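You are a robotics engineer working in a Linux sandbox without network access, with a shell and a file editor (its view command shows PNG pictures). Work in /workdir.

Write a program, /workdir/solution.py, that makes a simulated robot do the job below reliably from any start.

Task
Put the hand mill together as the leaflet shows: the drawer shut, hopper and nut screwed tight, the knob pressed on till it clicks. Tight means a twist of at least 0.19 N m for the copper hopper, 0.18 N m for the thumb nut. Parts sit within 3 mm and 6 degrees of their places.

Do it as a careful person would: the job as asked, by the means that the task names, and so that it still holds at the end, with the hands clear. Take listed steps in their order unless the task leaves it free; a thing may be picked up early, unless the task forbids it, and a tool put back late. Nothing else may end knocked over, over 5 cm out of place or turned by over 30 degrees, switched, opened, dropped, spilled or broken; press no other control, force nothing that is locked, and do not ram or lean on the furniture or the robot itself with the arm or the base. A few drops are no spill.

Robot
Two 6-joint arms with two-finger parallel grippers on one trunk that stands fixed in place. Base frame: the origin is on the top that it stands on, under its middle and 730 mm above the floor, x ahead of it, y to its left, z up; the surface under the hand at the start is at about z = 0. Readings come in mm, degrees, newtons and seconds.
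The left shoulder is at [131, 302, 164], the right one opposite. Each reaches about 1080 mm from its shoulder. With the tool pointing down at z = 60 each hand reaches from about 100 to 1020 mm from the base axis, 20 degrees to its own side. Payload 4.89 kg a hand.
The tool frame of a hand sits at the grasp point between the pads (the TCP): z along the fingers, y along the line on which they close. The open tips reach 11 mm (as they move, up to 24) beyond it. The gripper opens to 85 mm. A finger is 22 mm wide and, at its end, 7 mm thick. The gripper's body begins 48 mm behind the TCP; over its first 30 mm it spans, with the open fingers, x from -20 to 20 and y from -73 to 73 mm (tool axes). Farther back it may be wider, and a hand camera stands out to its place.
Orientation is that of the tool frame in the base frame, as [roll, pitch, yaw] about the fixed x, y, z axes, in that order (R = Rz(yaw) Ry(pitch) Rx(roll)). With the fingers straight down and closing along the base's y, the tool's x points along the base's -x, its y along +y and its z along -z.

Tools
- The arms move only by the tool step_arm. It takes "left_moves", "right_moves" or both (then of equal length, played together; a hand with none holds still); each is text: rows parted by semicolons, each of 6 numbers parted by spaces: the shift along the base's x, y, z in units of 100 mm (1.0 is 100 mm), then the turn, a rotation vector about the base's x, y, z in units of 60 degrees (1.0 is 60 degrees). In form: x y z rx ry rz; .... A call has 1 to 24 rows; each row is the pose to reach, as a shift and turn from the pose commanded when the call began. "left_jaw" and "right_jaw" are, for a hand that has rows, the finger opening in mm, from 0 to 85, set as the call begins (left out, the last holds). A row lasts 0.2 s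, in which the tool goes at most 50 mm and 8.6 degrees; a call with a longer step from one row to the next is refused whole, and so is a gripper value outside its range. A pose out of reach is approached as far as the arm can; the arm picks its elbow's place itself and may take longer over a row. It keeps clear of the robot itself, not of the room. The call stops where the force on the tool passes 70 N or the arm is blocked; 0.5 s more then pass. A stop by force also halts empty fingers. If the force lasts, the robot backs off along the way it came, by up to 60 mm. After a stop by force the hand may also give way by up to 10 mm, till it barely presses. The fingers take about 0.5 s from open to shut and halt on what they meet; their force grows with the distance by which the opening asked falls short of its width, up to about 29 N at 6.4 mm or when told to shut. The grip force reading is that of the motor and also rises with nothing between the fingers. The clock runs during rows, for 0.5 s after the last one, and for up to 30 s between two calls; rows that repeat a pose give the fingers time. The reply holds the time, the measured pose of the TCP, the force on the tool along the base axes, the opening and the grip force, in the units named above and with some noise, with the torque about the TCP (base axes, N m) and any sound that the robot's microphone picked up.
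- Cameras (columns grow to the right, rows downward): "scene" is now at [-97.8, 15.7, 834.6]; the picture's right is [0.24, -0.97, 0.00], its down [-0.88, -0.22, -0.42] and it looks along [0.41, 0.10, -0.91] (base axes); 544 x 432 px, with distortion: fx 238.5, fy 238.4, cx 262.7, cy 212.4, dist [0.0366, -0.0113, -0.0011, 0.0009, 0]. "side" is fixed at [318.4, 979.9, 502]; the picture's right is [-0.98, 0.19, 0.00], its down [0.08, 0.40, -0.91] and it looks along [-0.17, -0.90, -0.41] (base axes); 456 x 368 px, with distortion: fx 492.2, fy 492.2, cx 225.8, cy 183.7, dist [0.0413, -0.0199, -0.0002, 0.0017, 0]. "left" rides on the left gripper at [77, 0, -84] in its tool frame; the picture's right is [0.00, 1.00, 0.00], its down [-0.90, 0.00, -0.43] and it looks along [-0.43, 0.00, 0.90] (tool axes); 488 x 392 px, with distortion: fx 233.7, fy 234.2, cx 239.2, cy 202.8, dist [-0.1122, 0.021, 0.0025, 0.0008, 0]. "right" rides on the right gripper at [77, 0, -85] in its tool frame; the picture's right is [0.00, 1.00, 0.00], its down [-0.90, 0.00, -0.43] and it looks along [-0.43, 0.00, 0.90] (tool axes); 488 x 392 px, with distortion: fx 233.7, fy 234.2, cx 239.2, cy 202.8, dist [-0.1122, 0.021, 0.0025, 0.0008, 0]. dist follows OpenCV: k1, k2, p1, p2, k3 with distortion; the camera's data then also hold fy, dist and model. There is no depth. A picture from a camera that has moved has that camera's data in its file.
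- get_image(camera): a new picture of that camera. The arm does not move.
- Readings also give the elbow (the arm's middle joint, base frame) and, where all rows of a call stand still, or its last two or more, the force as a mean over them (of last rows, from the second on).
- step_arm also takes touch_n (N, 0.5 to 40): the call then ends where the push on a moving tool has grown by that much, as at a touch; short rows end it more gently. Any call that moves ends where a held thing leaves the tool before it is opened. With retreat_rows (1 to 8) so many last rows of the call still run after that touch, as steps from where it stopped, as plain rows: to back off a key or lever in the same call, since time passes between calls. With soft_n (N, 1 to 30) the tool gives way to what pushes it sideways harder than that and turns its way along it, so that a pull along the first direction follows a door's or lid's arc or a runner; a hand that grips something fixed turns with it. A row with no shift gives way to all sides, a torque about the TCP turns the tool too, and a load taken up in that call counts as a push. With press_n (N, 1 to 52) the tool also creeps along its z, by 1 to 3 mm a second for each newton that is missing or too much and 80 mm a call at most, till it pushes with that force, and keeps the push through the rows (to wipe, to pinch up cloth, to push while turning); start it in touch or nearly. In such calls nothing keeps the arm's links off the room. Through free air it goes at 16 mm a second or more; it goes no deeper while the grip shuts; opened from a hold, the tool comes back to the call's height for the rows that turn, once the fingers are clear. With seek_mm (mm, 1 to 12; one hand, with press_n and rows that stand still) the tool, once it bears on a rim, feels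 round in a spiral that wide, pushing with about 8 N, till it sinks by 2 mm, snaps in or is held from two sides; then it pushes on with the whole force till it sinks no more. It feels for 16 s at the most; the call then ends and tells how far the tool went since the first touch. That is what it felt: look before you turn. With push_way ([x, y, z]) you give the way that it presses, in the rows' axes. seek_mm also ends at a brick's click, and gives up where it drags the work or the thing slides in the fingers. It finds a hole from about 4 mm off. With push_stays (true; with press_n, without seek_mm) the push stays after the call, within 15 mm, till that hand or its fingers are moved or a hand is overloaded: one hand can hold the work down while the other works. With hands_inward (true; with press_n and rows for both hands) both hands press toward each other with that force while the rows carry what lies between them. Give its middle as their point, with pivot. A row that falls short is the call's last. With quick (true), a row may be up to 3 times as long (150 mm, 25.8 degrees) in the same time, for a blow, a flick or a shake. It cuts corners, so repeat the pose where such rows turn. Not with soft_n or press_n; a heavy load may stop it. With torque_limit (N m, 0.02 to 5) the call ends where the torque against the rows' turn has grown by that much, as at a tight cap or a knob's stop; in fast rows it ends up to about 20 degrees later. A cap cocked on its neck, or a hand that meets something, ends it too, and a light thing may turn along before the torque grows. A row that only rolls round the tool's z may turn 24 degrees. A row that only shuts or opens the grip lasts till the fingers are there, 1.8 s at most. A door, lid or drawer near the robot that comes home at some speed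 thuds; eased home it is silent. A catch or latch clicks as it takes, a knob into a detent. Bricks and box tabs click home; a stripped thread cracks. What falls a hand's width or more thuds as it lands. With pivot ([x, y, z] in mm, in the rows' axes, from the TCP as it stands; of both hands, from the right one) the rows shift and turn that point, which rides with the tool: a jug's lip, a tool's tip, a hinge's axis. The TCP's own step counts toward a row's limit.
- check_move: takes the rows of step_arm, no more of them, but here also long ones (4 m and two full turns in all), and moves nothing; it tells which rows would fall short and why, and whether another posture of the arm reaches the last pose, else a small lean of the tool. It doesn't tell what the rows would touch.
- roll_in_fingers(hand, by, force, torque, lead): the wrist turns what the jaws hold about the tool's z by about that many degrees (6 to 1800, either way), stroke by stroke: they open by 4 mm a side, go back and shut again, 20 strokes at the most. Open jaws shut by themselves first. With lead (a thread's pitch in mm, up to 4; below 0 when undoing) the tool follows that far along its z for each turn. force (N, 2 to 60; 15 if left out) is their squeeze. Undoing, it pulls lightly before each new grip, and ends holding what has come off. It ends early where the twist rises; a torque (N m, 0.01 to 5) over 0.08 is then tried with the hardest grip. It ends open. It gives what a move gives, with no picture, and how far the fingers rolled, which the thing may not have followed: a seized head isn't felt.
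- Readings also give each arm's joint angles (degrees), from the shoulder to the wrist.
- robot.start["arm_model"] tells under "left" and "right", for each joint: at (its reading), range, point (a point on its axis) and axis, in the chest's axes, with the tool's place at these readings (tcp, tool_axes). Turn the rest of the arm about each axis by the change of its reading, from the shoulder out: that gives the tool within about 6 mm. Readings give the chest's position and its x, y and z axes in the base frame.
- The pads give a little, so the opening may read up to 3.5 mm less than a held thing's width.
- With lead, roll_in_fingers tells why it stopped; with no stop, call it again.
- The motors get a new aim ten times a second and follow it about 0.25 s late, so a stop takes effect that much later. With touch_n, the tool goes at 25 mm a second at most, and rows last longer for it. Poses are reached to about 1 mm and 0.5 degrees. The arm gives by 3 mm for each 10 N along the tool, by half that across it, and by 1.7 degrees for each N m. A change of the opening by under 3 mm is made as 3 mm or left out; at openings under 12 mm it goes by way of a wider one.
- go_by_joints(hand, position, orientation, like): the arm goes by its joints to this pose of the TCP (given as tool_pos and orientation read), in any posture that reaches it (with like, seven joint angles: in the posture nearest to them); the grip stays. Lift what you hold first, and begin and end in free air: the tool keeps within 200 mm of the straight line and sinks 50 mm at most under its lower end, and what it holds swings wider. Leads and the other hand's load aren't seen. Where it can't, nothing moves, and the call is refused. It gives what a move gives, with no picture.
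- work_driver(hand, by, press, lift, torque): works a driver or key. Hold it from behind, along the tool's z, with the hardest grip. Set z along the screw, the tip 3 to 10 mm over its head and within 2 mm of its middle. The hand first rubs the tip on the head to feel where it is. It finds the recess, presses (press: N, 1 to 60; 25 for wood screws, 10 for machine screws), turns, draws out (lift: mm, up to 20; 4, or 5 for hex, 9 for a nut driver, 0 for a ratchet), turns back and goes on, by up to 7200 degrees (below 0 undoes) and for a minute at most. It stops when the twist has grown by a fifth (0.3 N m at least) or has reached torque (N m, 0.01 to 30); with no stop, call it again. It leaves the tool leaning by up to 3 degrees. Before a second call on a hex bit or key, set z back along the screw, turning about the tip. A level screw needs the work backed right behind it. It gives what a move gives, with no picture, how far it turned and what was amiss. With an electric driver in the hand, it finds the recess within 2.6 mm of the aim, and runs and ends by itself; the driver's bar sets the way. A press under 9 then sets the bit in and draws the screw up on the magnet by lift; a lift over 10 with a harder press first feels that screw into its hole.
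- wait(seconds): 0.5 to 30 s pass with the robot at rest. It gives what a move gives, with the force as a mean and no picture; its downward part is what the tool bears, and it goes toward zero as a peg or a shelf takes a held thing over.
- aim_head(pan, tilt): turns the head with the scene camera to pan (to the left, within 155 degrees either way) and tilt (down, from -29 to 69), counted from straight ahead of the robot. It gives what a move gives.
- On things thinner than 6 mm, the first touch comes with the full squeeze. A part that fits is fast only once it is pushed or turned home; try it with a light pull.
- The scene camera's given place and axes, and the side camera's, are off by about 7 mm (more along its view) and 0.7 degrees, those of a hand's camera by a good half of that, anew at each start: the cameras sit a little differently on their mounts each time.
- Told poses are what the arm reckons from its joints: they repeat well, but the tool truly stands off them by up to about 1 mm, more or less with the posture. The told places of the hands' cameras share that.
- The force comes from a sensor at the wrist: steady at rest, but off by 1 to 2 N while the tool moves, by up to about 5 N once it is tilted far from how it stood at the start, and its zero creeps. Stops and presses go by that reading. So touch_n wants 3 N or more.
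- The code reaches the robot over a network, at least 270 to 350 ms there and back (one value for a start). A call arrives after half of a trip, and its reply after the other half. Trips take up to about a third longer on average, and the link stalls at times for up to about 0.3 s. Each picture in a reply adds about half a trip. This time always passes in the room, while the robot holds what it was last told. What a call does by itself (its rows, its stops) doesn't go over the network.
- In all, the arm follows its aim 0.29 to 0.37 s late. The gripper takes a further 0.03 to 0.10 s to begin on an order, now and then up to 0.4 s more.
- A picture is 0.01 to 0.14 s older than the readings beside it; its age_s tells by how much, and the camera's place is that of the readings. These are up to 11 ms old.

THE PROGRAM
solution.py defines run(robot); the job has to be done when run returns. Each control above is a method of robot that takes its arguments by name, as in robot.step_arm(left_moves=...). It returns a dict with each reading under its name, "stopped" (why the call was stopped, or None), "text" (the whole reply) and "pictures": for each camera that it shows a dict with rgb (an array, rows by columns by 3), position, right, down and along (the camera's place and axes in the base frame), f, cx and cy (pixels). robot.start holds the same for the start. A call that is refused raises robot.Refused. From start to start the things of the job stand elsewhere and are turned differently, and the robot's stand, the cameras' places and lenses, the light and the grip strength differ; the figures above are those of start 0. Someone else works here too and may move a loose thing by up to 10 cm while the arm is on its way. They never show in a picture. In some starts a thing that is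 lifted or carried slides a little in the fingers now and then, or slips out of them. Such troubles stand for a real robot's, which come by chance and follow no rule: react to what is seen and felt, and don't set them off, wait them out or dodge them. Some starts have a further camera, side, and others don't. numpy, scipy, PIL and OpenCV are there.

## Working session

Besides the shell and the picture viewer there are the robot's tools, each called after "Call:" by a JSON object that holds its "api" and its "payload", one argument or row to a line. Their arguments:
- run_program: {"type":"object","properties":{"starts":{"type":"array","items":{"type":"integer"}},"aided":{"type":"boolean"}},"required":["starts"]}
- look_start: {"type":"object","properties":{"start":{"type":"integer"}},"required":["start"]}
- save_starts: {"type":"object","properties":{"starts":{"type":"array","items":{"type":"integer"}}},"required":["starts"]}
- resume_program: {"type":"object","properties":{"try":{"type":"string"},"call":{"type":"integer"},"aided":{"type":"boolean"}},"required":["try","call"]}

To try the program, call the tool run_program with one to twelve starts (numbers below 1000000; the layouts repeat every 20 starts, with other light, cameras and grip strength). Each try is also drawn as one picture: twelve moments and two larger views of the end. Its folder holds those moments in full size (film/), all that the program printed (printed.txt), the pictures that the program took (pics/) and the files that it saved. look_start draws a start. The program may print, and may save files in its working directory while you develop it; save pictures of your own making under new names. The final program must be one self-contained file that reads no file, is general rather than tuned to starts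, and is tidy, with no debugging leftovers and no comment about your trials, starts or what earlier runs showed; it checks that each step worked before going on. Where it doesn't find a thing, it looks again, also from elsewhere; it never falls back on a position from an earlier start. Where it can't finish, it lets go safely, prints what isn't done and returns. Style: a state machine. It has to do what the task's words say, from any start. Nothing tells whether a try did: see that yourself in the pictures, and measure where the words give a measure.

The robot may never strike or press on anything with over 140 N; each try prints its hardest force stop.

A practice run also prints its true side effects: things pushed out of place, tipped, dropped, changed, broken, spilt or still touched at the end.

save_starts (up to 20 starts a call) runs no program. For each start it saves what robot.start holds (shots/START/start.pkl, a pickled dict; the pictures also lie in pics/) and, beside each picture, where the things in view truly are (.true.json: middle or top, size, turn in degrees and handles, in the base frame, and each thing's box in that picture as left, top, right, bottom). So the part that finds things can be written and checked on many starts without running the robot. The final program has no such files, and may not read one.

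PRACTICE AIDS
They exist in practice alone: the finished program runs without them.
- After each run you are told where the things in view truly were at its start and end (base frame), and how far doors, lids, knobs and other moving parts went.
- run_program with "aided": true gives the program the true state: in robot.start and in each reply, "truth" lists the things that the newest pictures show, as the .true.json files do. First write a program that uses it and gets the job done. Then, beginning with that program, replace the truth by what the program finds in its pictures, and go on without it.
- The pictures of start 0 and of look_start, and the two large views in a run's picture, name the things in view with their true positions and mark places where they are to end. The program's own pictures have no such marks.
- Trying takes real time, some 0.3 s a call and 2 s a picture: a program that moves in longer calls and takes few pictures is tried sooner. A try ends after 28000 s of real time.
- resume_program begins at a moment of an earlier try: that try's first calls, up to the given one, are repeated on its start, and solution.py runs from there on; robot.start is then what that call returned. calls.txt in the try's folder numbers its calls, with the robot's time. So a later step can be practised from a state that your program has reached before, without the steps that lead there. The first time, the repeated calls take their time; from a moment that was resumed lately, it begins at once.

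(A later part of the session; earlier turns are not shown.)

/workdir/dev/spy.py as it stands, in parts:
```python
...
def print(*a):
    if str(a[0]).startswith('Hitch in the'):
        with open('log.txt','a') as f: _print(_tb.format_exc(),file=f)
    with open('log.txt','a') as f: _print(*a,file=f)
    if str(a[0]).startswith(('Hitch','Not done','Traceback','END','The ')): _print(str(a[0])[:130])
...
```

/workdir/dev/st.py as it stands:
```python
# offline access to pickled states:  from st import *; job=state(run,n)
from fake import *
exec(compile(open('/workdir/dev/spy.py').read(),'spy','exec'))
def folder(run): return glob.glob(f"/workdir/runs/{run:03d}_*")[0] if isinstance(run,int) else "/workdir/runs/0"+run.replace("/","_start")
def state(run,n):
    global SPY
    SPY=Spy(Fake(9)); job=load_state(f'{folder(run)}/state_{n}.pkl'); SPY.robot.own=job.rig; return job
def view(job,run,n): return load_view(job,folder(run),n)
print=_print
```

```bash
cd /workdir; cat src/60_grasps.py
```

```text
# ======================================================================================
# Planning: how a part can be taken where it lies, and set down where it is wanted.
# ======================================================================================

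@dataclass(frozen=True, eq=False)
class Grip:
    """The hand's pose in a part's frame; for a round part, but for a turn about its axis."""
    pose: np.ndarray
    width: float
    cost: float


@functools.cache
def grips(part, hold):
    """The grips in which the pads cover enough of a hold, and meet nothing wider.

    The pads reach by `bite` beyond the point that they take. A leaning hand may take it off their middle,
    so that their lower corners stay off the ground.
    """
    line, tip, found = np.linspace(Z * hold.span[0], Z * hold.span[1], 41), fingertip(hold.width), []
    length, yaws = hold.span[1] - hold.span[0], (0,) if part.round else (0, 180)
    centred = [(bite, 0) for bite in (12, 8, 4, 1, -2)]
    cornered = [(bite, side * off) for bite, off in ((7, 4), (3, 4), (6, 7), (3, 7)) for side in (-1, 1)]
    pads = np.array(list(itertools.product(np.linspace(-7, 7, 5), np.array([-1, 1]) * (hold.width / 2 + 0.8),
                                           np.linspace(tip - PAD_LENGTH, tip, 12))))
    for (rank, height), yaw, lean in itertools.product(enumerate(hold.heights), yaws, range(-180, 180, 10)):
        for bite, off in centred + cornered * (lean % 90 != 0):
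            pose = pointing(Z * height, yaw, lean) @ shift(off, 0, bite - tip)
            x, _, z = carry(inverse(pose), line).T
            share = min(((abs(x) < 9.5) & (z < tip) & (z > tip - PAD_LENGTH)).mean() * length / min(length, 18), 1)
            pose = hold.at @ pose
            if (share > 0.5 and part.model.gap(carry(pose, pads)).min() > 0
                    and distance(gripper(int(hold.width) + 12), pose, part.model, np.eye(4), reach=3) > 2):
                cost = 2 * rank + 15 * (1 - share) + 0.1 * (12 - bite) + 0.3 * abs(off)
                found.append(Grip(pose, hold.width, cost + 4 * (hold is not part.holds[0])))
    return found


@dataclass
class Goal:
    """Where a part is to go: its poses where it is let go, at the mouth of its fit, and in free air."""
    path: list
    cost: float = 0.0
    spin: float = None   # its turn in the seat; None for a place on the table

    def steps(self):
        return sampled(self.path, 30)


@dataclass
class Taking:
    arm: Arm
    load: Load
    opening: float
    clear: np.ndarray    # the hand's poses: in free air before the grip,
    pose: np.ndarray     # at the grip,
    lifted: np.ndarray   # and in free air after it
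    goal: Goal = None    # where the part can be brought in this grip
    aside: list = None   # all its goals on the table, if it is not bound for its seat


@dataclass
class Stance:
    """A stroke of an empty hand, and the pose in free air from which it begins."""
    arm: Arm
    stroke: list
    clear: np.ndarray
    choice: object = None


def slant_cost(poses, camera_down):
    """What it costs that hands are not upright, `camera_down` times as much if the camera sinks; may be infinite."""
    rise, sideways, down = np.clip(poses[:, 2, :3] * (1, 1, -1), -1, 1).T
    tilt, roll = np.degrees(np.arccos(down)), np.degrees(np.arcsin(abs(sideways)))
    cost = (tilt / 16 + (tilt / 25) ** 2) * np.where(rise > 0, 1, camera_down) + 0.3 * roll
    return np.where((tilt > 66) | (roll > 28), np.inf, cost)


def first_found(results):
    """The first result that is not None; the later ones are not worked out."""
    return next(filter(None, results), None)


def without_spin(part, T, like):
    """A round part's pose, turned about its axis to agree with another."""
    return frame(place_of(T), T[:3, 2], like[:3, 0]) if part.round else T


def upward(T):
    """The ways in which a hand may lift its load, best first."""
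    return Z, unit(Z - T[:3, 2]), -T[:3, 2]


def sampled(poses, step=12.0):
    """A path through these poses in short steps."""
    return [blend(A, B, share) for A, B in zip(poses, poses[1:])
            for share in np.linspace(0, 1, int(max(apart(A, B)) / step) + 2)[:-1]] + [poses[-1]]


def swept_hand(gap):
    """The space that a hand at this opening sweeps as it rolls."""
    hull = gripper(gap).hull
    levels = np.linspace(hull[:, 2].min(), hull[:, 2].max(), 17)
    radii = [np.hypot(*hull[abs(hull[:, 2] - z) < 8, :2].T).max() for z in levels]
    return Model(Lathe(BLACK, [(0, levels[0])] + list(zip(radii, levels)) + [(0, levels[-1])]))


class Planner:
    RELEASE = 14   # by how much the fingers open to let go
    NEARBY = 40    # a loose part as near as this to a hand's way may be what bars it
    BERTH = 2.5    # the least distance of a hand from things that it has no business with

    def __init__(self, bench):
        self.bench, self.rig = bench, bench.rig
        self.near = set()   # the loose things that the hand has business with
        self.whim = 0.0     # how much chance adds to costs, so that what failed is next tried otherwise

    def vary(self):
        self.whim = min(self.whim + 1.5, 8)

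    def cheapest_first(self, offers):
        """Sorts tuples that begin with a cost."""
        return sorted(offers, key=lambda offer: offer[0] + self.whim * self.rig.chance.random())

    def reachable(self, arm, T, whole=False, load=None):
        posture = arm.linkage.posture(T)
        return posture is not None and self.rig.arm_room(arm, posture, self.rig.other(arm).waiting, whole, load)[0] >= 0

    def fits(self, model, T, margin, berth=-np.inf, among=None):
        """Whether a placed model keeps its distance from the table and from all things."""
        near = {'board', 'stand', *self.bench.seated, *self.near}
        for name in self.rig.things if among is None else among:
            least = margin if name in near else max(margin, berth)
            if distance(model, T, *self.rig.things[name], reach=max(least, 0) + 0.1) < least:
                return False
        return carry(T, model.hull)[:, 2].min() >= margin

    def hand_fits(self, arm, T, gap, margin=1.2):
        return self.fits(gripper(round(gap)), T, margin, self.BERTH) and self.reachable(arm, T)

    def way_out(self, arm, T, gap, load=None, least=50.0, ways=None):
        """A pose in free air that a straight line from T leads to; None if there is none."""
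        back, y, start = -T[:3, 2], T[:3, 1], arm.linkage.posture(T)
        for way in () if start is None else ways or (unit(back + 0.5 * (Z - y * y[2])), back, Z):
            for length in np.arange(10.0, 230.0, 12.0):
                pose = shift(way * length) @ T
                if (not self.hand_fits(arm, pose, gap, min(length / 10, 4))
                        or abs(arm.linkage.posture(pose) - start).max() > 60
                        or load and not self.fits(load.part.model, pose @ load.hold, -2.5)):
                    break
                if length >= least and self.reachable(arm, pose, whole=True, load=load):
                    return pose
        return None

    def stroke_fits(self, arm, stroke, gap):
        postures = [arm.linkage.posture(T) for T in stroke]
        return (all(q is not None for q in postures) and abs(np.diff(postures, axis=0)).max(initial=0) < 40
                and all(self.hand_fits(arm, T, gap) for T in stroke))

    def stance(self, choices, gap, arms=None):
        """The easiest of these (cost, stroke, choice) for an empty hand at this opening; None if none goes."""
        offers = [(cost + max(strains), Stance(arm, stroke, None, choice))
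                  for cost, stroke, choice in choices for arm in arms or self.rig.arms
                  for strains in [[arm.strain(T) for T in (stroke[0], stroke[-1])]] if None not in strains]
        for _, stance in self.cheapest_first(offers):
            arm, stroke = stance.arm, stance.stroke
            if self.stroke_fits(arm, stroke, gap) and self.way_out(arm, stroke[-1], gap) is not None:
                stance.clear = self.way_out(arm, stroke[0], gap, least=65)
                if stance.clear is not None:
                    return stance
        return None

    # ---- Goals ----

    def seat_goals(self, part, favourite=None):
        """A part's ways into its seat. Spins far from a favourite one cost more."""
        if part.name == 'drawer':
            return [Goal(self.bench.entry(part), 0.0, 0.0)]
        best = favourite or 0.0
        costs = {'crank': lambda off: abs(wrapped(off)) / 3, 'knob': lambda off: abs(wrapped(off, 180)) / 15}
        return [Goal(self.bench.entry(part, best + off), costs.get(part.name, lambda off: 0)(off), best + off)
                for off in range(0, 360, 15)]

    def free_goals(self, part, rests, near, spared=()):
        """Ways to set a part down in these rests, at roomy places on the board, away from the `spared` spaces."""
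        grid = [(x, y, BOARD_TOP) for x in range(-80, 81, 20) for y in range(-260, 261, 20)]
        places, drawer = carry(self.bench.pose('board'), grid), PARTS['drawer']
        taken = self.bench.others('board', part.name)
        taken += [(drawer.model, T) for T in self.bench.entry(drawer) if 'drawer' not in self.bench.seated]
        room = np.min([model.gap(carry(inverse(T), places + Z * height)) - part.model.radius - margin
                       for spaces, margin in ((taken, 0), (spared, self.NEARBY))
                       for model, T in spaces for height in (10, 40, 70)], axis=0)
        worth = np.where(room > 12, np.minimum(room, 75) - np.linalg.norm(places - near, axis=1) / 15, -np.inf)
        goals = []
        for rank in range(4):
            if np.isfinite(worth.max()):
                place = places[worth.argmax()]
                worth[np.linalg.norm(places - place, axis=1) < 70] = -np.inf
                for rest, yaw in itertools.product(rests, range(0, 360, 30)):
                    R = turn(Z * yaw) @ turn(rest)
                    underside = np.r_[carry(R, part.model.middle)[:2], carry(R, part.model.hull)[:, 2].min()]
                    T = shift(place - underside) @ R
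                    goals.append(Goal([shift(0, 0, up) @ T for up in (0, 6, 40)], 2 * rank))
        return goals

    # ---- Moves ----

    def ranked(self, arm, load, options, camera_down):
        """Of (cost, the part's poses, item), the first dozen items that a quick test doesn't rule out."""
        hands = np.array([poses for _, poses, _ in options]) @ inverse(load.hold)
        costs = [cost for cost, _, _ in options] + slant_cost(hands[:, 0], camera_down)
        hull = np.vstack([gripper(round(load.width + more)).hull[more % 3::23] for more in (0, 8)])
        points = carry_all(hands.reshape(-1, 4, 4), hull).reshape(len(options), -1, 3)
        free = np.isfinite(costs) & (points[..., 2].min(1) > 1)
        for name, (model, T) in self.rig.things.items():
            if name != load.part.name and free.any():
                free[free] = model.gap_within(carry(inverse(T), points[free]), 1).min(1) >= 1
        offers = [(costs[k] + strain, k) for k in np.flatnonzero(free)
                  if (strain := arm.strain(hands[k, 0])) is not None]
        return itertools.islice((options[k][2] for _, k in self.cheapest_first(offers)
                                 if self.reachable(arm, hands[k, 0]) and self.reachable(arm, hands[k, -1])), 12)

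    def taking(self, arm, load, P, berth):
        """How the hand gets round a part that lies at P, and lifts it; None if it can't."""
        part, T = load.part, P @ inverse(load.hold)
        width, without = load.width, {part.name: None}
        for opening in (width + 22, width + self.RELEASE, width + 8):
            if self.fits(gripper(round(opening)), T, 1.2, berth):
                with self.rig.supposing(**without):
                    closes = self.hand_fits(arm, T, width)
                    lifted = self.way_out(arm, T, width, load, ways=upward(T)) if closes else None
                clear = None if lifted is None else self.way_out(arm, T, opening, least=70)
                if clear is not None:
                    return Taking(arm, load, opening, clear, T, lifted)
        return None

    def giving(self, arm, load, goal):
        """The pose in free air from which the hand can bring its load to a goal and leave; None if none."""
        part, width = load.part, load.width
        stroke = sampled([T @ inverse(load.hold) for T in goal.path])
        with self.rig.supposing(**{part.name: None}):
            loose = [name for name in self.rig.things if name not in ('board', 'stand', *self.bench.seated)]
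            if not (self.stroke_fits(arm, stroke, width)
                    and all(self.fits(part.model, shift(0, 0, 3) @ T @ load.hold, 2.5, among=loose) for T in stroke)):
                return None
            clear = self.way_out(arm, stroke[-1], width, load, least=0, ways=upward(stroke[-1]))
        with self.rig.supposing(**{part.name: (part.model, goal.path[0])}):
            gap = width + self.RELEASE
            opens = clear is not None and self.hand_fits(arm, stroke[0], gap)
            return clear if opens and self.way_out(arm, stroke[0], gap) is not None else None

    def placing(self, arm, load, goals):
        """The cheapest goal to which the hand can bring its load, with the pose to begin from; None if none."""
        self.near = {load.part.name}
        for goal in self.ranked(arm, load, [(goal.cost, goal.steps, goal) for goal in goals], camera_down=2.0):
            clear = self.giving(arm, load, goal)
            if clear is not None:
                return goal, clear
        return None

    def least_slant(self, grip, poses, camera_down):
        """The least cost of a grip's slant among these poses of its part, where the fingertips are off the ground."""
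        hands = poses @ grip.pose
        tips = carry_all(hands, np.array([(x, y * (grip.width / 2 + 7), fingertip(grip.width))
                                          for x in (-11, 11) for y in (-1, 1)]))
        model, board = self.rig.things['board']
        free = np.minimum(tips[..., 2], model.gap(carry(inverse(board), tips))).min(1) > 1.2
        return np.where(free, slant_cost(hands, camera_down), np.inf).min()

    def move(self, part, goals):
        """The cheapest way to take a part such that it can be brought to one of the goals; None if none."""
        P, self.near = self.bench.pose(part.name), {part.name}
        starts = np.array([P @ turn(Z * spin) for spin in range(0, 360 if part.round else 1, 15)])
        ends, aside = np.array([goal.path[0] for goal in goals]), goals[0].spin is None
        axial = [name for name in self.bench.seated if name in Bench.FIRM and not aside and not any(part.seat[:2])]
        offers, cramped = [], None
        for grip in (grip for hold in (part.holds if aside else part.holds[:1]) for grip in grips(part, hold)):
            cost = grip.cost + self.least_slant(grip, starts, 1.0)
            if np.isfinite(cost) and np.isfinite(cost := cost + self.least_slant(grip, ends, 2.0)):
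                offers += [(cost + max(P[1, 3] * arm.side + 50, 0) / 40, arm, grip) for arm in self.rig.arms]
        for cost, arm, grip in self.cheapest_first(offers):
            if cramped and cost > cramped[0] + 3:
                break
            if axial and not self.fits(gripper(round(grip.width)), ends[0] @ grip.pose, 1.2, among=axial):
                continue
            load = Load(part, inverse(grip.pose), grip.width)
            spins = list(self.ranked(arm, load, [(0, [S], S) for S in starts], camera_down=1.0))
            placing = spins and self.placing(arm, load, goals)
            if not placing:
                continue
            for berth in (6.0,) if cramped else (6.0, self.BERTH):
                taking = first_found(self.taking(arm, load, S, berth) for S in spins)
                if taking:
                    taking.goal, taking.aside = placing[0], goals if aside else None
                    if berth > self.BERTH:
                        return taking
                    cramped = cost, taking
        return cramped and cramped[1]

    def shift_aside(self, part, rests, spared=(), useful=lambda pose: True):
        """Take a part to set it down in one of these rests, at a new pose that is `useful`; None if none goes."""
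        def new(T):
            moved, turned = apart(without_spin(part, T, now), now, part.model.middle)
            return moved > 30 or turned > 15

        now = self.bench.pose(part.name)
        goals = self.free_goals(part, rests, self.bench.middle(part.name), spared)
        goals = [goal for goal in goals if new(goal.path[0])]
        while goals and (taking := self.move(part, goals)):
            T = taking.goal.path[0]
            if useful(T):
                taking.goal.cost -= 20
                return taking
            goals = [goal for goal in goals if apart(without_spin(part, goal.path[0], T), T)[1] > 20]
        return None

    def advance(self, part, favourite, foresight):
        """Take a part for its seat, or else to set it down otherwise: with `foresight`, so that it can be seated."""
        def ready(T):
            with self.rig.supposing(**{part.name: (part.model, T)}):
                return self.move(part, self.seat_goals(part, favourite))

        turned = (part.rests[1], -part.rests[1]) if part.round else part.rests[1:2]
        if not foresight:
            self.vary()
            return self.shift_aside(part, part.rests[:1]) or self.shift_aside(part, turned)
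        T = self.bench.pose(part.name)
        askew = part.blind and not self.bench.ground.bears_flat(part, T)   # its tilt is then not known well enough
        return (None if askew else ready(T)) or first_found(
            self.shift_aside(part, rests, useful=ready) for rests in (part.rests[:1], turned))

    def clear_away(self, loose, space, margin):
        """Take one of the loose parts that lie within a margin of a space, the nearest first, to set it aside."""
        gaps = {part: min(distance(*placed, *self.rig.things[part.name], reach=margin) for placed in space)
                for part in loose}
        nearest = sorted((part for part in loose if gaps[part] < margin), key=gaps.get)
        return first_found(self.shift_aside(part, part.rests[:1], space) for part in nearest)

    def next_move(self, part, favourite=None):
        """The next move that brings a part nearer to its seat, be it to clear its way; None if there is none."""
        loose = [other for other in PARTS.values()
                 if other is not part and other.name in self.rig.things and other.name not in self.bench.seated]
        path = [(part.model, T) for T in sampled(self.bench.entry(part), 25)]

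        def moves():
            yield self.clear_away(loose, path, 4)
            for foresight in (True, False):
                yield self.advance(part, favourite, foresight)
                with self.rig.supposing(**{other.name: None for other in loose}):
                    wish = self.advance(part, favourite, foresight)
                if wish:
                    hands = [(gripper(85), T) for T in (wish.pose, wish.clear, wish.lifted)]
                    yield self.clear_away(loose, path + hands, self.NEARBY)

        return first_found(moves())

    # ---- Work with empty hands; strokes are planned on the mill as it stands ----

    def upright_over(self, place, gap, yaws=range(0, 360, 15), arms=None):
        """A stance with the fingers straight down and their tips at a place."""
        return self.stance([(0, [pointing(place + Z * fingertip(gap), yaw)], yaw) for yaw in yaws], gap, arms)

    def fork(self, direction, radius, lean, side):
        """The hand's pose with its fingers on both sides of the crank's arm, leaning outward."""
        out = heading(direction)
        pose = frame(out * radius + Z * 151, -out * np.sin(np.radians(lean)) - Z * np.cos(np.radians(lean)), out * side)
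        return self.bench.pose('stand') @ pose @ shift(0, 0, 7 - fingertip(14))

    def holding(self, direction):
        """Stances to hold the crank still with one hand while the other rolls the nut; None if there are none."""
        nut, rig = PARTS['nut'], self.rig
        place, gap = place_of(self.bench.entry(nut)[0]) + 2.5 * Z, nut.width + 10
        sweep = {'sweep': (swept_hand(gap), pointing(place + Z * (fingertip(gap) - 3)))}
        for lean, holder in itertools.product((60, 68, 54), rig.nearer_first(place + 200 * self.outward(direction))):
            pose, roller = self.fork(direction, 58, lean, -1), rig.other(holder)
            with rig.supposing(crank=None):
                hold = self.stance([(0, [pose], lean)], 34, [holder])
            if hold and distance(gripper(18), pose, *sweep['sweep']) > 9:
                with holder.stationed(pose), rig.supposing(holder=(gripper(18), pose), nut=None):
                    roll = self.upright_over(place, gap, arms=[roller])
                if roll:
                    return hold, roll
        return None

    def outward(self, direction):
        return self.bench.pose('stand')[:3, :3] @ heading(direction)

    def direction_to_hold(self):
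        """A direction of the crank, in the stand's frame, in which it can be held even if it is a little off."""
        yaw = bearing(self.bench.pose('stand')[:3, 0])
        for slack, wanted in itertools.product((8, 0), (60, -60, 75, -75, 45, -45, 90, -90, 30, -30, 110, -110, 0)):
            if all(self.holding(wanted - yaw + off) for off in {-slack, slack}):
                return wanted - yaw
        return None
```

```bash
cd /workdir; cat src/50_motion.py
```

```text
# ======================================================================================
# Motion: the arms, the room that they have, and the paths that they take.
# ======================================================================================

JOINT_WEIGHTS = np.array([1, 1, 0.8, 0.5, 0.5, 0.3])
OUT_OF_REACH = 'out of reach'


class Hitch(Exception):
    """A step did not go as planned."""


@dataclass
class Load:
    """A part in a hand, with its pose in the tool frame and its width between the pads."""
    part: Part
    hold: np.ndarray
    width: float


class Arm:
    """An arm with its hand: readings, the camera's mount, the load, and moves along given poses."""

    def __init__(self, rig, name, side):
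        self.rig, self.name, self.side = rig, name, side
        start = rig.robot.start
        chest = frame(start['chest position'], start['chest axes'][2], start['chest axes'][0])
        self.linkage = Linkage(start['arm_model'][name], chest, side)
        self.mount = np.eye(4)
        self.load = None
        self.home = shift(420, -350 * side, 420) @ turn(180 * Y)
        self.waiting = self.linkage.posture(self.home)   # where it is counted on to be while the other arm works

    def reading(self, key):
        return np.array(self.rig.readings[f'{self.name}_{key}'], float)

    @property
    def pose(self):
        T = shift(self.reading('tool_pos'))
        T[:3, :3] = Rotation.from_euler('xyz', self.reading('orientation'), degrees=True).as_matrix()
        return T

    @property
    def posture(self):
        return self.reading('joint angles')[[0, 1, 3, 4, 5, 6]]

    @property
    def gap(self):
        return float(np.clip(self.reading('finger_gap'), 0, 85))

    def rows(self, poses):
        here = self.pose
        return ';'.join(' '.join(f'{v:.5f}' for v in np.r_[(place_of(T) - place_of(here)) / 100,
                                                          turn_vector(T @ inverse(here)) / 60]) for T in poses)

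    def follow(self, poses, jaw=None, **options):
        """Go through poses that lie a row apart; returns why the arm stopped early, or None."""
        if jaw is not None:
            options[f'{self.name}_jaw'] = float(np.clip(jaw, 0, 85))
        for first in range(0, len(poses), 20):
            rows = {f'{self.name}_moves': self.rows(poses[first:first + 20])}
            reply = self.rig.call('step_arm', **rows, **options)
            if self.load and ('left the tool' in reply['text'] or self.gap < self.load.width - 6):
                load, self.load = self.load, None
                self.rig.last_seen[load.part] = place_of(self.pose)
                self.stay(2, jaw=load.width + 8)
                raise Hitch(f'the {load.part.name} slipped out of the fingers')
            if reply['stopped'] or OUT_OF_REACH in reply['text']:
                return reply['stopped'] or OUT_OF_REACH
        return None

    def line(self, T, pace=25.0, **options):
        """Go straight to a pose, by about `pace` mm a row."""
        here = self.pose
        count = max(norm(place_of(T) - place_of(here)) / pace, norm(turn_vector(T @ inverse(here))) / 6, 1)
        count = int(np.ceil(count))
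        return self.follow([blend(here, T, (k + 1) / count) for k in range(count)], **options)

    def stay(self, rows=3, **options):
        return self.follow([self.pose] * rows, **options)

    def settle(self, T):
        """Go straight to a pose and take out what the arm misses it by."""
        for _ in range(3):
            stop = self.line(T, 10)
            if stop or norm(place_of(T) - place_of(self.pose)) < 0.25:
                break
        return stop

    def manages(self, poses):
        """Whether the robot itself reckons that the hand can go through these poses."""
        return 'fall short' not in self.rig.call('check_move', **{f'{self.name}_moves': self.rows(poses)})['text']

    def strain(self, T):
        """How awkward a pose is for this arm; None if it is out of reach."""
        posture = self.linkage.posture(T)
        if posture is None:
            return None
        _, _, elbow, _, bend, roll = posture
        return ((roll / 110) ** 2 + ((bend - 90) / 35) ** 2 + max(elbow - 140, 35 - elbow, 0) / 8
                + max(T[1, 3] * self.side + 50, 0) / 80)

    @contextlib.contextmanager
    def stationed(self, T):
        """Count on this arm for a while to wait at a pose."""
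        usual, self.waiting = self.waiting, self.linkage.posture(T)
        try:
            yield
        finally:
            self.waiting = usual

    def look(self):
        picture = self.rig.call('get_image', camera=self.name)['pictures'][self.name]
        return View(picture, self.pose, self.mount, self.screens())

    def screens(self):
        """What of the robot can stand in this hand's sight."""
        found = []
        for arm in self.rig.arms:
            links = arm.linkage
            far = links.owner < (5 if arm is self else 8)
            found += [(gripper(round(arm.gap)), arm.pose),
                      (Balls(links.balls(arm.posture)[0][0, far], links.radii[far] + 5), np.eye(4))]
        return found


class Rig:
    """The robot, and what is known to stand around it."""

    MARGIN = 10.0   # between the arms and things
    SAG = 15.0      # more than that under a load, which may slide down in the fingers

    def __init__(self, robot):
        self.robot, self.readings, self.reply = robot, dict(robot.start), robot.start
        self.arms = [Arm(self, 'left', -1), Arm(self, 'right', 1)]
        self.things = {'pole': (POLE, np.eye(4))}
        self.things.update({f'{arm.name} foot': (FOOT, shift(arm.linkage.base * (1, 1, 0))) for arm in self.arms})
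        self.bounds = np.array([(-1000.0, -600.0, 0.0), (650.0, 600.0, 1100.0)])
        self.leeway = 0.0     # by how much a stroke among things may cut into the robot's margins to itself
        self.chance = np.random.default_rng(0)
        self.heard = []
        self.last_seen = {}   # per part, where it was last known to be

    def call(self, control, **arguments):
        try:
            self.reply = getattr(self.robot, control)(**arguments)
        except self.robot.Refused as refusal:
            raise Hitch(f'{control} was refused: {refusal}')
        self.readings.update(self.reply)
        self.heard += [line for line in self.reply['text'].splitlines() if line.startswith('heard')]
        return self.reply

    @contextlib.contextmanager
    def supposing(self, **changes):
        """Reckon for a while with things placed otherwise; None leaves a thing out."""
        real = self.things
        self.things = {name: placed for name, placed in {**real, **changes}.items() if placed}
        try:
            yield
        finally:
            self.things = real

    def other(self, arm):
        return self.arms[arm is self.arms[0]]

    def nearer_first(self, place):
        return sorted(self.arms, key=lambda arm: place[1] * arm.side)

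    def employ(self, arm):
        """Have the other arm wait where it is counted on to be."""
        other = self.other(arm)
        if abs(other.posture - other.waiting).max() > 5:
            self.travel(other, other.linkage.poses(other.waiting)[0])

    def arm_room(self, arm, postures, partner=None, whole=True, load=None):
        """For each posture, by how much the arm stays outside all margins.

        `partner` is the other arm's posture. Unless `whole`, hand and load are left to closer checks.
        """
        links, other, load = arm.linkage, self.other(arm), load or arm.load
        balls, poses = links.balls(postures)
        others = other.linkage.balls(other.posture if partner is None else partner)[0]
        room = np.minimum(links.own_room(balls), links.mutual_room(balls, others, whole)) + self.leeway * (not whole)
        moving = (links.owner >= 2) & ((links.owner < 8) | whole)
        balls, radii = balls[:, moving], links.radii[moving]
        if whole and load:
            hull = load.part.model.hull
            points = carry_all(poses, carry(load.hold, hull[::len(hull) // 40 + 1]))
            balls = np.hstack([balls, points, points - self.SAG * Z])
            radii = np.r_[radii, np.full(2 * points.shape[1], 4.0)]
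        gaps = np.minimum(balls - self.bounds[0], self.bounds[1] - balls).min(-1)
        for model, T in self.things.values():
            gaps = np.minimum(gaps, model.gap_within(carry(inverse(T), balls), 100))
        return np.minimum(room, (gaps - radii).min(1) - self.MARGIN)

    def route(self, arm, goal, caution=0.0):
        """Postures from the present one to the goal, between which the joints can move evenly."""
        links, ends = arm.linkage, np.array([arm.posture, goal])
        rooms = np.minimum(self.arm_room(arm, ends), caution) - 2

        def advance(a, b):
            """The last free posture on the way from a to b. Only near the ends may it have as little room as they."""
            line = between(a, b, 1.0)
            least = [np.interp(np.linalg.norm((line - end) * JOINT_WEIGHTS, axis=1), (4, 20), (room, caution - 2))
                     for end, room in zip(ends, rooms)]
            free = self.arm_room(arm, line) >= np.minimum(*least)
            free &= (abs(line[:, 4] - 90) < 72) & (line[:, 2] > 12)
            return b if free.all() else line[max(free.argmin() - 3, 0)]

        def grow(tree, aim):
            """Trees are lists of branches, each of which runs from the root to a tip."""
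            branch = min(tree, key=lambda branch: norm((branch[-1] - aim) * JOINT_WEIGHTS))
            tree.append(branch + [advance(branch[-1], aim)])
            return tree[-1]

        if rooms[1] < -4:
            return None
        raised = [links.posture(shift(0, 0, up) @ T) for up in (60, 130, 220) for T in links.poses(ends)]
        aims = [goal] + [q for q in raised if q is not None]
        trees = [[[end]] for end in ends]
        for attempt in range(400):
            aim = aims[attempt] if attempt < len(aims) else np.clip(
                aims[self.chance.integers(len(aims))] + self.chance.normal(size=6) * 16 / JOINT_WEIGHTS,
                links.limits[:, 0] + 5, links.limits[:, 1] - 5)
            side = attempt // 2 % 2 if attempt >= len(aims) else max(attempt - 1, 0) % 2
            first = grow(trees[side], aim)
            second = grow(trees[1 - side], first[-1])
            if second[-1] is first[-1]:
                path = first + second[-2::-1]
                return shortened(path[::-1] if side else path, lambda a, b: advance(a, b) is b)
        return None

    def gets_to(self, arm, T, jaw=None):
        """Take the hand through free air to a pose; returns False if there is no way.

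        Where the robot shies from itself, the hand goes back a little, and a way with wider margins is tried.
        """
        goal = arm.linkage.posture(T)
        for caution in () if goal is None else (0, 15, 35):
            path = self.route(arm, goal, caution)
            if path is None:
                break
            poses = [arm.pose] + paced(arm.linkage, path, 30 if arm.load else 38) + [T]
            stop = arm.follow(poses[1:], jaw)
            if stop is None:
                return True
            reached = np.argmin([apart(pose, arm.pose)[0] + 5 * apart(pose, arm.pose)[1] for pose in poses])
            for pose in poses[max(reached - 2, 0):reached + 1][::-1]:
                arm.line(pose)
            if stop != OUT_OF_REACH:
                raise Hitch(f'the {arm.name} arm was stopped on its way: {stop}')
        return False

    def travel(self, arm, T, jaw=None):
        if not self.gets_to(arm, T, jaw):
            raise Hitch(f'the {arm.name} arm finds no way')


def paced(linkage, path, pace):
    """The hand's poses along a path of postures, a row apart."""
    poses = linkage.poses(np.vstack([between(a, b, 0.2) for a, b in zip(path, path[1:])]))
    turns = Rotation.from_matrix(poses[1:, :3, :3] @ poses[:-1, :3, :3].transpose(0, 2, 1)).magnitude()
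    steps = np.maximum(np.linalg.norm(np.diff(poses[:, :3, 3], axis=0), axis=1) / pace, np.degrees(turns) / 6.5)
    return list(poses[np.searchsorted(np.cumsum(steps), np.linspace(0, steps.sum(), int(steps.sum()) + 2)[1:-1])])


def between(a, b, step):
    return np.linspace(a, b, int(abs((b - a) * JOINT_WEIGHTS).max() / step) + 2)


def shortened(path, joins):
    """Cut the corners of a path wherever `joins` allows the direct way."""
    for _ in range(2):
        points = [q for a, b in zip(path, path[1:]) for q in np.linspace(a, b, 5)[:-1]] + [path[-1]]
        path, at = [points[0]], 0
        while at < len(points) - 1:
            at = next((k for k in range(len(points) - 1, at + 1, -1) if joins(points[at], points[k])), at + 1)
            path.append(points[at])
        path.reverse()
    return path
```

```bash
cd /workdir; cat src/30_robot.py; cat dev/why.py
```

```text
# ======================================================================================
# The robot's own shape: grippers, arms and the head's pole.
# ======================================================================================

CAMERA = frame((76.8, 0, -84.7), (-0.4302, 0, 0.9027), Y)   # a hand's camera in its tool frame, as designed
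PAD_LENGTH = 37.5
PAD_SIDES = Model(*(Box(PAPER, (10.95, 11), ys, (-26.5, 7.7)) for ys in ((-49.3, -44), (44, 49.3))))   # when open


def fingertip(gap):
    """How far the fingertips reach beyond the TCP at this opening."""
    return np.sqrt(57.5 ** 2 - (gap / 2 - 5.5) ** 2) - 33.5


def link(a, b, half_width, half_depth):
    """A bar of the finger linkage between two (y, z) points."""
    a, b = np.r_[0, a], np.r_[0, b]
    return Box(BLACK, (-half_width, half_width), (-half_depth, half_depth),
               (-half_depth, norm(b - a) + half_depth), frame(a, b - a, X))


@functools.lru_cache(64)
def gripper(gap):
    """The hand with its camera, in the tool frame, at an opening of whole mm."""
    tip, half = fingertip(gap), gap / 2
    swing = np.arcsin((half - 5.5) / 57.5)
    knuckle = np.array([30.6, -83.5]) + 31.7 * np.array([np.cos(0.58 - swing), np.sin(0.58 - swing)])
    solids = [rod(BLACK, 38, -142, -94), Box(BLACK, (-20, 20), (-42, 42), (-96, -70)),
              Box(BLACK, (-20, 20), (-22, 22), (-70, -52)), Box(BLACK, (66, 98), (-14, 14), (-110, -78)),
              Box(BLACK, (30, 70), (-8, 8), (-124, -96)), Box(BLACK, (-56, -26), (-22, 22), (-118, -78))]
    for side in (-1, 1):
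        flip = np.array([side, 1])
        inner, outer = (half + 7.5, tip - 44.5) * flip, (half + 25.5, tip - 51) * flip
        solids += [Box(BLACK, (-11, 11), sorted((side * half, side * (half + 7.5))), (tip - PAD_LENGTH, tip)),
                   link((13.2, -77.5) * flip, inner, 19.5, 6), link(knuckle * flip, outer, 14, 6),
                   link((30.6, -83.5) * flip, knuckle * flip, 14, 6),
                   link((half + 11, tip - 38) * flip, outer, 13.5, 5),
                   link((half + 8.5, tip - 8) * flip, (half + 11.5, tip - 38) * flip, 8.5, 3.5)]
    return Model(*solids)


POLE = Model(rod(BLACK, 47, 0, 42), Box(BLACK, (-45, 45), (-30, 30), (42, 80)),
             Box(BLACK, (-90, 80), (-25, 25), (80, 112)), Box(BLACK, (-20, 20), (-16, 16), (108, 760)),
             Box(BLACK, (-190, -30), (-34, 34), (150, 760)), Box(BLACK, (-170, 40), (-90, 90), (760, 900)))

FOOT = Model(rod(BLACK, 76, 0, 100))

HAND_BALLS = np.array([(0, 0, -120, 42), (0, 0, -80, 44), (84, 0, -95, 26), (52, 0, -112, 24), (-48, 0, -91, 30)]
                      + [(0, side * y, z, r) for side in (-1, 1) for y, z, r in
                         ((52, -82, 24), (52, -48, 28), (20, -45, 26), (44, -18, 19), (44, 6, 17),
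                          (16, -14, 19), (16, 12, 17))], float)


class Balls:
    """A row of balls that can stand in a camera's sight, like a Model."""

    def __init__(self, middles, radii):
        self.middles, self.radii = middles, radii
        self.middle = middles.mean(0)
        self.radius = (np.linalg.norm(middles - self.middle, axis=1) + radii).max()

    def cast(self, eye, rays):
        ahead = rays @ (self.middles - eye).T
        inside = self.radii ** 2 - ((self.middles - eye) ** 2).sum(1) + ahead ** 2
        depths = np.where((inside > 0) & (ahead > 0), ahead - np.sqrt(abs(inside)), np.inf)
        return depths.min(1), depths.argmin(1)


class Linkage:
    """One arm's kinematics. Postures are its six joint angles; the left arm mirrors the right."""

    # The links as rows of balls: first and last point of the skeleton, radius and number of balls.
    LINKS = [(0, 1, 72, 2), (2, 3, 60, 3), (10, 4, 52, 10), (4, 5, 57, 3), (5, 6, 42, 9), (6, 7, 42, 4),
             (7, 8, 42, 3), (8, 9, 42, 3)]
    HEEL = 38   # the upper arm begins so far behind the shoulder's axis, at the skeleton's last point

    def __init__(self, description, chest, side):
        self.side = side
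        points = carry(chest, description['point'])[[0, 1, 3, 4, 5, 6]]
        self.base, self.limits = points[0], np.array(description['range'])[[0, 1, 3, 4, 5, 6]]
        across = unit(points[1] - points[0])
        steps = np.diff(points, axis=0)
        self.offsets = steps[:4] @ across
        self.upper, self.fore = np.linalg.norm(steps[1:3] - np.outer(self.offsets[1:3], across), axis=1)
        self.wrist = norm(steps[4]) / np.sqrt(2)
        self.hand = self.wrist + norm(carry(chest, description['tcp']) - points[5])
        self.owner = np.repeat(np.arange(len(self.LINKS) + 1), [n for *_, n in self.LINKS] + [len(HAND_BALLS)])
        self.radii = np.r_[np.array([r for _, _, r, _ in self.LINKS])[self.owner[:-len(HAND_BALLS)]], HAND_BALLS[:, 3]]
        hand, low = self.owner == 8, np.arange(len(self.owner)) < 9
        pairs = [np.outer(hand, self.owner == 0), np.outer(hand, low | (self.owner >= 6)), low]
        margins = np.select(pairs, [6, 24, 39], 48)
        self.margins = np.minimum(margins, margins.T)   # between its balls and those of the other arm

    def skeleton(self, postures):
        """For each posture the points along the arm and the tool's pose."""
        pan, lift, elbow, pitch, bend, roll = np.radians(np.atleast_2d(postures)).T[:, :, None]
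        ahead = X * np.cos(pan) + Y * np.sin(pan) * self.side
        left = np.cross(Z, ahead)
        across = left * self.side
        upper, fore, wrist = (ahead * np.sin(a) + Z * np.cos(a)
                              for a in (lift, lift + elbow, lift + elbow - pitch + np.pi / 2))
        z = across * np.cos(bend) + np.cross(left, wrist) * np.sin(bend)
        x = -wrist * np.cos(roll) - np.cross(z, wrist) * np.sin(roll) * self.side
        start = self.base + 0 * ahead
        steps = [across * self.offsets[0], upper * self.upper, across * self.offsets[1], fore * self.fore,
                 across * self.offsets[3], wrist * self.wrist, z * self.wrist]
        joints = list(itertools.accumulate([start] + steps))
        points = np.stack([start * (1, 1, 0) + 20 * Z, start - 60 * Z, *joints, joints[1] - upper * self.HEEL], 1)
        poses = np.tile(np.eye(4), (len(z), 1, 1))
        poses[:, :3] = np.stack([x, np.cross(z, x), z, joints[-2] + z * self.hand], 2)
        return points, poses

    def poses(self, postures):
        return self.skeleton(postures)[1]

    def balls(self, postures):
        """For each posture the middles of the balls that cover the arm, and the tool's pose."""
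        points, poses = self.skeleton(postures)
        rows = [points[:, a, None] + np.linspace(0, 1, n)[:, None] * (points[:, b] - points[:, a])[:, None]
                for a, b, _, n in self.LINKS]
        return np.concatenate(rows + [carry_all(poses, HAND_BALLS[:, :3])], 1), poses

    def posture(self, T):
        """The elbow-up posture for a tool pose; None where there is none away from limits and singularities."""
        x, z = T[:3, 0], T[:3, 2]
        centre, offset = place_of(T) - z * self.hand - self.base, self.offsets.sum()
        if norm(centre[:2]) < offset + 40:
            return None
        pan = bearing(centre) - self.side * np.degrees(np.arcsin(offset / norm(centre[:2])))
        ahead, left = heading(pan), heading(pan + 90)
        wrist = unit(np.cross(z, left))
        u, v = (centre - wrist * self.wrist) @ ahead, (centre - wrist * self.wrist) @ Z
        cosine = (u * u + v * v - self.upper ** 2 - self.fore ** 2) / (2 * self.upper * self.fore)
        if not -1 < cosine < 0.96 or abs(z @ left) > 0.93:
            return None
        elbow = np.arccos(cosine)
        lift = np.arctan2(u, v) - np.arctan2(self.fore * np.sin(elbow), self.upper + self.fore * cosine)
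        q = np.degrees([np.radians(pan * self.side), lift, elbow, lift + elbow + np.arctan2(wrist[2], wrist @ ahead),
                        np.arccos(z @ left * self.side), np.arctan2(np.cross(x, wrist) @ z, -x @ wrist) * self.side])
        return q if ((q > self.limits[:, 0] + 3) & (q < self.limits[:, 1] - 3)).all() else None

    def own_room(self, balls):
        """By how much the arm's far links stay outside the margins of its near ones, for each posture."""
        hand, wrist, near = self.owner == 8, (self.owner >= 5) & (self.owner < 8), self.owner <= 2
        return np.min([ball_gap(balls[:, a], self.radii[a], balls[:, b], self.radii[b], margin)
                       for a, b, margin in ((hand, near, 26), (wrist, near, 50), (hand, self.owner == 4, 20))], axis=0)

    def mutual_room(self, balls, others, hands=True):
        """By how much the arm stays outside the margins of the other one; its hand's are left out unless `hands`."""
        skipped = np.outer(self.owner == 8, self.owner == 8) & (not hands)
        return ball_gap(balls, self.radii, others, self.radii, np.where(skipped, -np.inf, self.margins))


def carry_all(poses, points):
    return points @ poses[:, :3, :3].transpose(0, 2, 1) + poses[:, None, :3, 3]


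def ball_gap(a, a_radii, b, b_radii, margins):
    """By how much two sets of balls are farther apart than their margins, for each posture."""
    squares = (a * a).sum(-1)[..., None] + (b * b).sum(-1)[..., None, :] - 2 * a @ np.swapaxes(b, -1, -2)
    return (np.sqrt(np.maximum(squares, 0)) - a_radii[:, None] - b_radii - margins).min((-1, -2))
from dry import *
from st import *
import collections
def why(job,name,step=15):
    rig,b,pl=job.rig,job.bench,job.planner; part=PARTS[name]; P=b.pose(name); pl.near={name}
    print(name,place_of(P),'tilt %.0f'%angle_between(P[:3,2],Z))
    for arm in rig.arms:
        C=collections.Counter(); best=[]; L=arm.linkage
        for g in [g for h in part.holds for g in grips(part,h)][::3]:
            for spin in range(0,360 if part.round else 1,step):
                T=P@turn(Z*spin)@g.pose
                if not np.isfinite(slant_cost(T[None],1)[0]): continue
                q=L.posture(T)
                if q is None: C['noik']+=1; continue
                H=gripper(round(g.width+14))
                if carry(T,H.hull)[:,2].min()<1.2: C['table']+=1; continue
                bad=[n for n in rig.things if not pl.fits(H,T,1.2,2.5,among=[n])]
                if bad: C['hand:'+bad[0]]+=1; continue
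                O=rig.other(arm); room=rig.arm_room(arm,q,O.waiting,False)[0]
                if room<0:
                    B=L.balls(q)[0]; own=L.own_room(B)[0]; mu=L.mutual_room(B,O.linkage.balls(O.waiting)[0],False)[0]
                    C['own' if own<0 else 'mutual' if mu<0 else 'room']+=1; best.append((round(room),round(own),round(mu),lean(T))); continue
                t=pl.taking(arm,Load(part,inverse(g.pose),g.width),P@turn(Z*spin),2.5)
                C['ok' if t else 'wayout']+=1
        print(' ',arm.name,dict(C),sorted(best)[::-1][:4])
if __name__=='__main__':
    job=scene('start14'); job.bench.note(PARTS['drawer'],job.bench.seat(PARTS['drawer']),seated=True); why(job,'spindle')
```

```bash
cd /workdir; grep -H " load " runs/04[679]_start*/log.txt runs/050_start*/log.txt | sed 's#runs/##; s#/log.txt:##' | python3 -c "
import sys,re
n=0
for l in sys.stdin:
    m=re.search(r'load (\w+) moved \[([-\d.]+), ([-\d.]+)\] err \[(.*?)\] tilt (\d+)/(\d+)',l)
    if not m: continue
    n+=1
    e=[float(v) for v in m[4].split(',')]; en=sum(v*v for v in e)**.5
    if float(m[2])>2.5 or float(m[3])>5 or en>2.8 or abs(int(m[5])-int(m[6]))>5: print(('BAD ' if en>2.8 or abs(int(m[5])-int(m[6]))>5 else '    ')+re.sub(' +',' ',l.strip())[:140])
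print(n)
"
```

```text
    046_start14 #209 load drawer moved [2.6, 3.2] err [0.5, 0.7, -0.5] tilt 3/4 yaw 0.2 sc 0.50 0.70
BAD 046_start17 #160 load spindle moved [0.0, 0.0] err [3.9, 2.3, 19.7] tilt 0/18 sc 0.23 0.28
BAD 046_start17 #167 load spindle moved [0.0, 0.1] err [0.2, 5.0, 19.0] tilt 0/19 sc 0.23 0.32
BAD 046_start17 #175 load spindle moved [0.0, 0.2] err [2.6, -4.4, 19.0] tilt 1/20 sc 0.26 0.33
BAD 046_start17 #182 load spindle moved [6.9, 6.7] err [-0.6, -1.1, 18.9] tilt 6/21 sc 0.24 0.39
BAD 046_start17 #188 load spindle moved [0.0, 0.2] err [-0.0, 0.3, 19.1] tilt 0/27 sc 0.40 0.43
BAD 046_start17 #195 load spindle moved [0.0, 0.1] err [0.5, -0.1, 18.6] tilt 0/30 sc 0.37 0.38
BAD 046_start17 #203 load spindle moved [0.0, 0.2] err [-0.4, 1.0, 18.8] tilt 1/27 sc 0.40 0.41
BAD 046_start17 #209 load spindle moved [0.0, 0.0] err [1.8, -2.1, 19.8] tilt 0/15 sc 0.34 0.39
BAD 046_start17 #215 load spindle moved [0.0, 0.1] err [-0.7, 3.3, 20.0] tilt 0/16 sc 0.35 0.41
BAD 046_start17 #222 load spindle moved [7.2, 5.7] err [-8.3, -4.6, 16.1] tilt 5/15 sc 0.33 0.47
BAD 046_start17 #228 load spindle moved [0.0, 0.0] err [-11.8, 0.5, 14.6] tilt 0/9 sc 0.47 0.56
BAD 046_start17 #235 load spindle moved [0.1, 0.3] err [-9.5, -5.9, 17.0] tilt 0/8 sc 0.43 0.48
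BAD 046_start17 #242 load spindle moved [0.1, 0.3] err [-10.5, -0.9, 17.2] tilt 0/11 sc 0.37 0.46
BAD 046_start17 #250 load spindle moved [0.0, 0.0] err [8.8, -4.7, 15.5] tilt 0/10 sc 0.33 0.38
BAD 046_start17 #256 load spindle moved [0.0, 0.1] err [-10.4, -0.3, 15.9] tilt 0/11 sc 0.39 0.48
BAD 046_start17 #263 load spindle moved [0.1, 0.2] err [-0.6, -9.0, 16.6] tilt 0/12 sc 0.40 0.47
    046_start40 #411 load knob moved [2.6, 0.1] err [-0.3, -0.6, -1.6] tilt 1/1 sc 0.53 0.75
BAD 047_start31 #250 load crank moved [0.2, 0.2] err [-0.7, -1.0, 3.6] tilt 0/4 yaw 0.0 sc 0.66 0.60 0.70
    047_start39 #188 load hopper moved [5.8, 0.4] err [0.3, 0.2, -0.3] tilt 1/0 sc 0.70 0.70 0.70
BAD 050_start53 #270 load crank moved [0.1, 0.0] err [-0.1, -1.9, 2.7] tilt 0/4 yaw 0.0 sc 0.57 0.46 0.57
BAD 050_start53 #306 load brush moved [0.3, 0.6] err [0.2, -1.5, 4.8] tilt 1/0 sc 0.30 0.36 0.30
BAD 050_start60 #498 load knob moved [1.6, 15.6] err [0.2, -2.1, 2.1] tilt 16/1 sc 0.58 0.54 0.36
BAD 050_start60 #505 load knob moved [0.2, 0.0] err [0.1, -2.5, 3.8] tilt 0/15 sc 0.34 0.41 0.31
BAD 050_start60 #574 load knob moved [5.2, 19.5] err [2.8, 0.8, 0.3] tilt 20/3 sc 0.81 0.72 0.81
BAD 050_start60 #581 load knob moved [0.0, 0.0] err [2.0, 1.1, -1.2] tilt 0/16 sc 0.80 0.69 0.79
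BAD 050_start61 #73 load drawer moved [0.3, 1.0] err [0.4, 0.4, 4.4] tilt 1/5 yaw -0.1 sc 0.55 0.47 0.41
    050_start61 #86 load drawer moved [5.2, 3.8] err [0.3, -0.9, -0.3] tilt 4/4 yaw 0.4 sc 0.79 0.79 0.79
BAD 050_start61 #308 load collar moved [0.1, 0.1] err [-0.1, 0.3, -0.8] tilt 0/180 sc 0.69 0.47 0.47
    050_start62 #169 load ring moved [3.1, 0.7] err [-0.0, 0.1, -0.2] tilt 1/0 sc 0.92 0.92 0.92
BAD 050_start62 #274 load collar moved [0.3, 0.5] err [0.7, -0.0, -1.0] tilt 0/179 sc 0.72 0.72 0.69
BAD 050_start66 #318 load nut moved [9.2, 8.8] err [-0.2, 0.2, -6.1] tilt 81/127 sc 0.64 0.66 0.68
BAD 050_start66 #324 load nut moved [0.0, 0.0] err [0.2, 1.1, -5.6] tilt 90/118 sc 0.69 0.77 0.68
BAD 050_start66 #387 load nut moved [5.9, 30.7] err [-1.5, -1.1, -4.8] tilt 31/2 sc 0.61 0.41 0.42
BAD 050_start66 #394 load nut moved [0.1, 0.1] err [0.4, 0.4, -5.9] tilt 0/29 sc 0.33 0.37 0.39
    050_start68 #176 load ring moved [4.8, 1.3] err [0.3, 0.2, 0.5] tilt 1/1 sc 0.89 0.89 0.89
BAD 050_start72 #269 load crank moved [8.6, 10.5] err [0.9, 0.3, -7.2] tilt 10/0 yaw -0.1 sc 0.48 0.57 0.49
BAD 050_start75 #320 load nut moved [2.7, 7.5] err [0.9, 0.4, -1.2] tilt 8/1 sc 0.41 0.53 0.49
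BAD 050_start75 #325 load nut moved [0.0, 0.0] err [1.6, 0.8, -1.8] tilt 0/7 sc 0.53 0.46 0.56
428
```

```bash
cd /workdir; ls dev; ls runs/0{46,47,50}_start*/load_*.pkl | wc -l; grep -c "slipped" runs/0{46,47,50}_start*/log.txt | tr '\n' ' ' | sed 's#runs/##g; s#/log.txt##g'
```

```text
aid.py
ba.py
base.py
build.py
c1.pkl
c2.pkl
const9.py
data.py
dry.py
ed.py
exp.py
fake.py
feat.pkl
geo.py
lg.sh
lint.py
load.py
log.txt
m9.pkl
m9_1.6.pkl
m9_1.pkl
mix.py
mk.py
mont.py
o1
o2
probe.py
scenes1.pkl
scenes2.pkl
scenes9.pkl
sf.py
shapefit.py
spy.py
st.py
store.pkl
store_old.pkl
t1.py
t10.py
t11.py
t12.py
t13.py
t14.py
t15.py
t16.py
t17.py
t18.py
t19.py
t1b.py
t2.py
t20.py
t21.py
t22.py
t23.py
t24.py
t25.py
t26.py
t27.py
t3.py
t30.py
t31.py
t32.py
t33.py
t34.py
t35.py
t36.py
t37.py
t38.py
t39.py
t4.py
t40.py
t41.py
t42.py
t43.py
t44.py
t45.py
t46.py
t47.py
t48.py
t49.py
t5.py
t50.py
t51.py
t52.py
t55.py
t6.py
t7.py
t8.py
t9.py
timing.py
why.py
x1.py
x2.py
424
046_start10:0 046_start13:0 046_start14:1 046_start15:0 046_start16:0 046_start17:1 046_start18:0 046_start29:0 046_start40:0 046_start42:0 046_start45:0 046_start7:0 047_start13:0 047_start14:2 047_start16:0 047_start17:0 047_start18:0 047_start31:0 047_start33:0 047_start34:0 047_start36:0 047_start37:4 047_start38:0 047_start39:3 050_start53:1 050_start54:0 050_start57:0 050_start60:3 050_start61:1 050_start62:2 050_start66:0 050_start67:0 050_start68:1 050_start72:0 050_start75:0 050_start85:1 
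```

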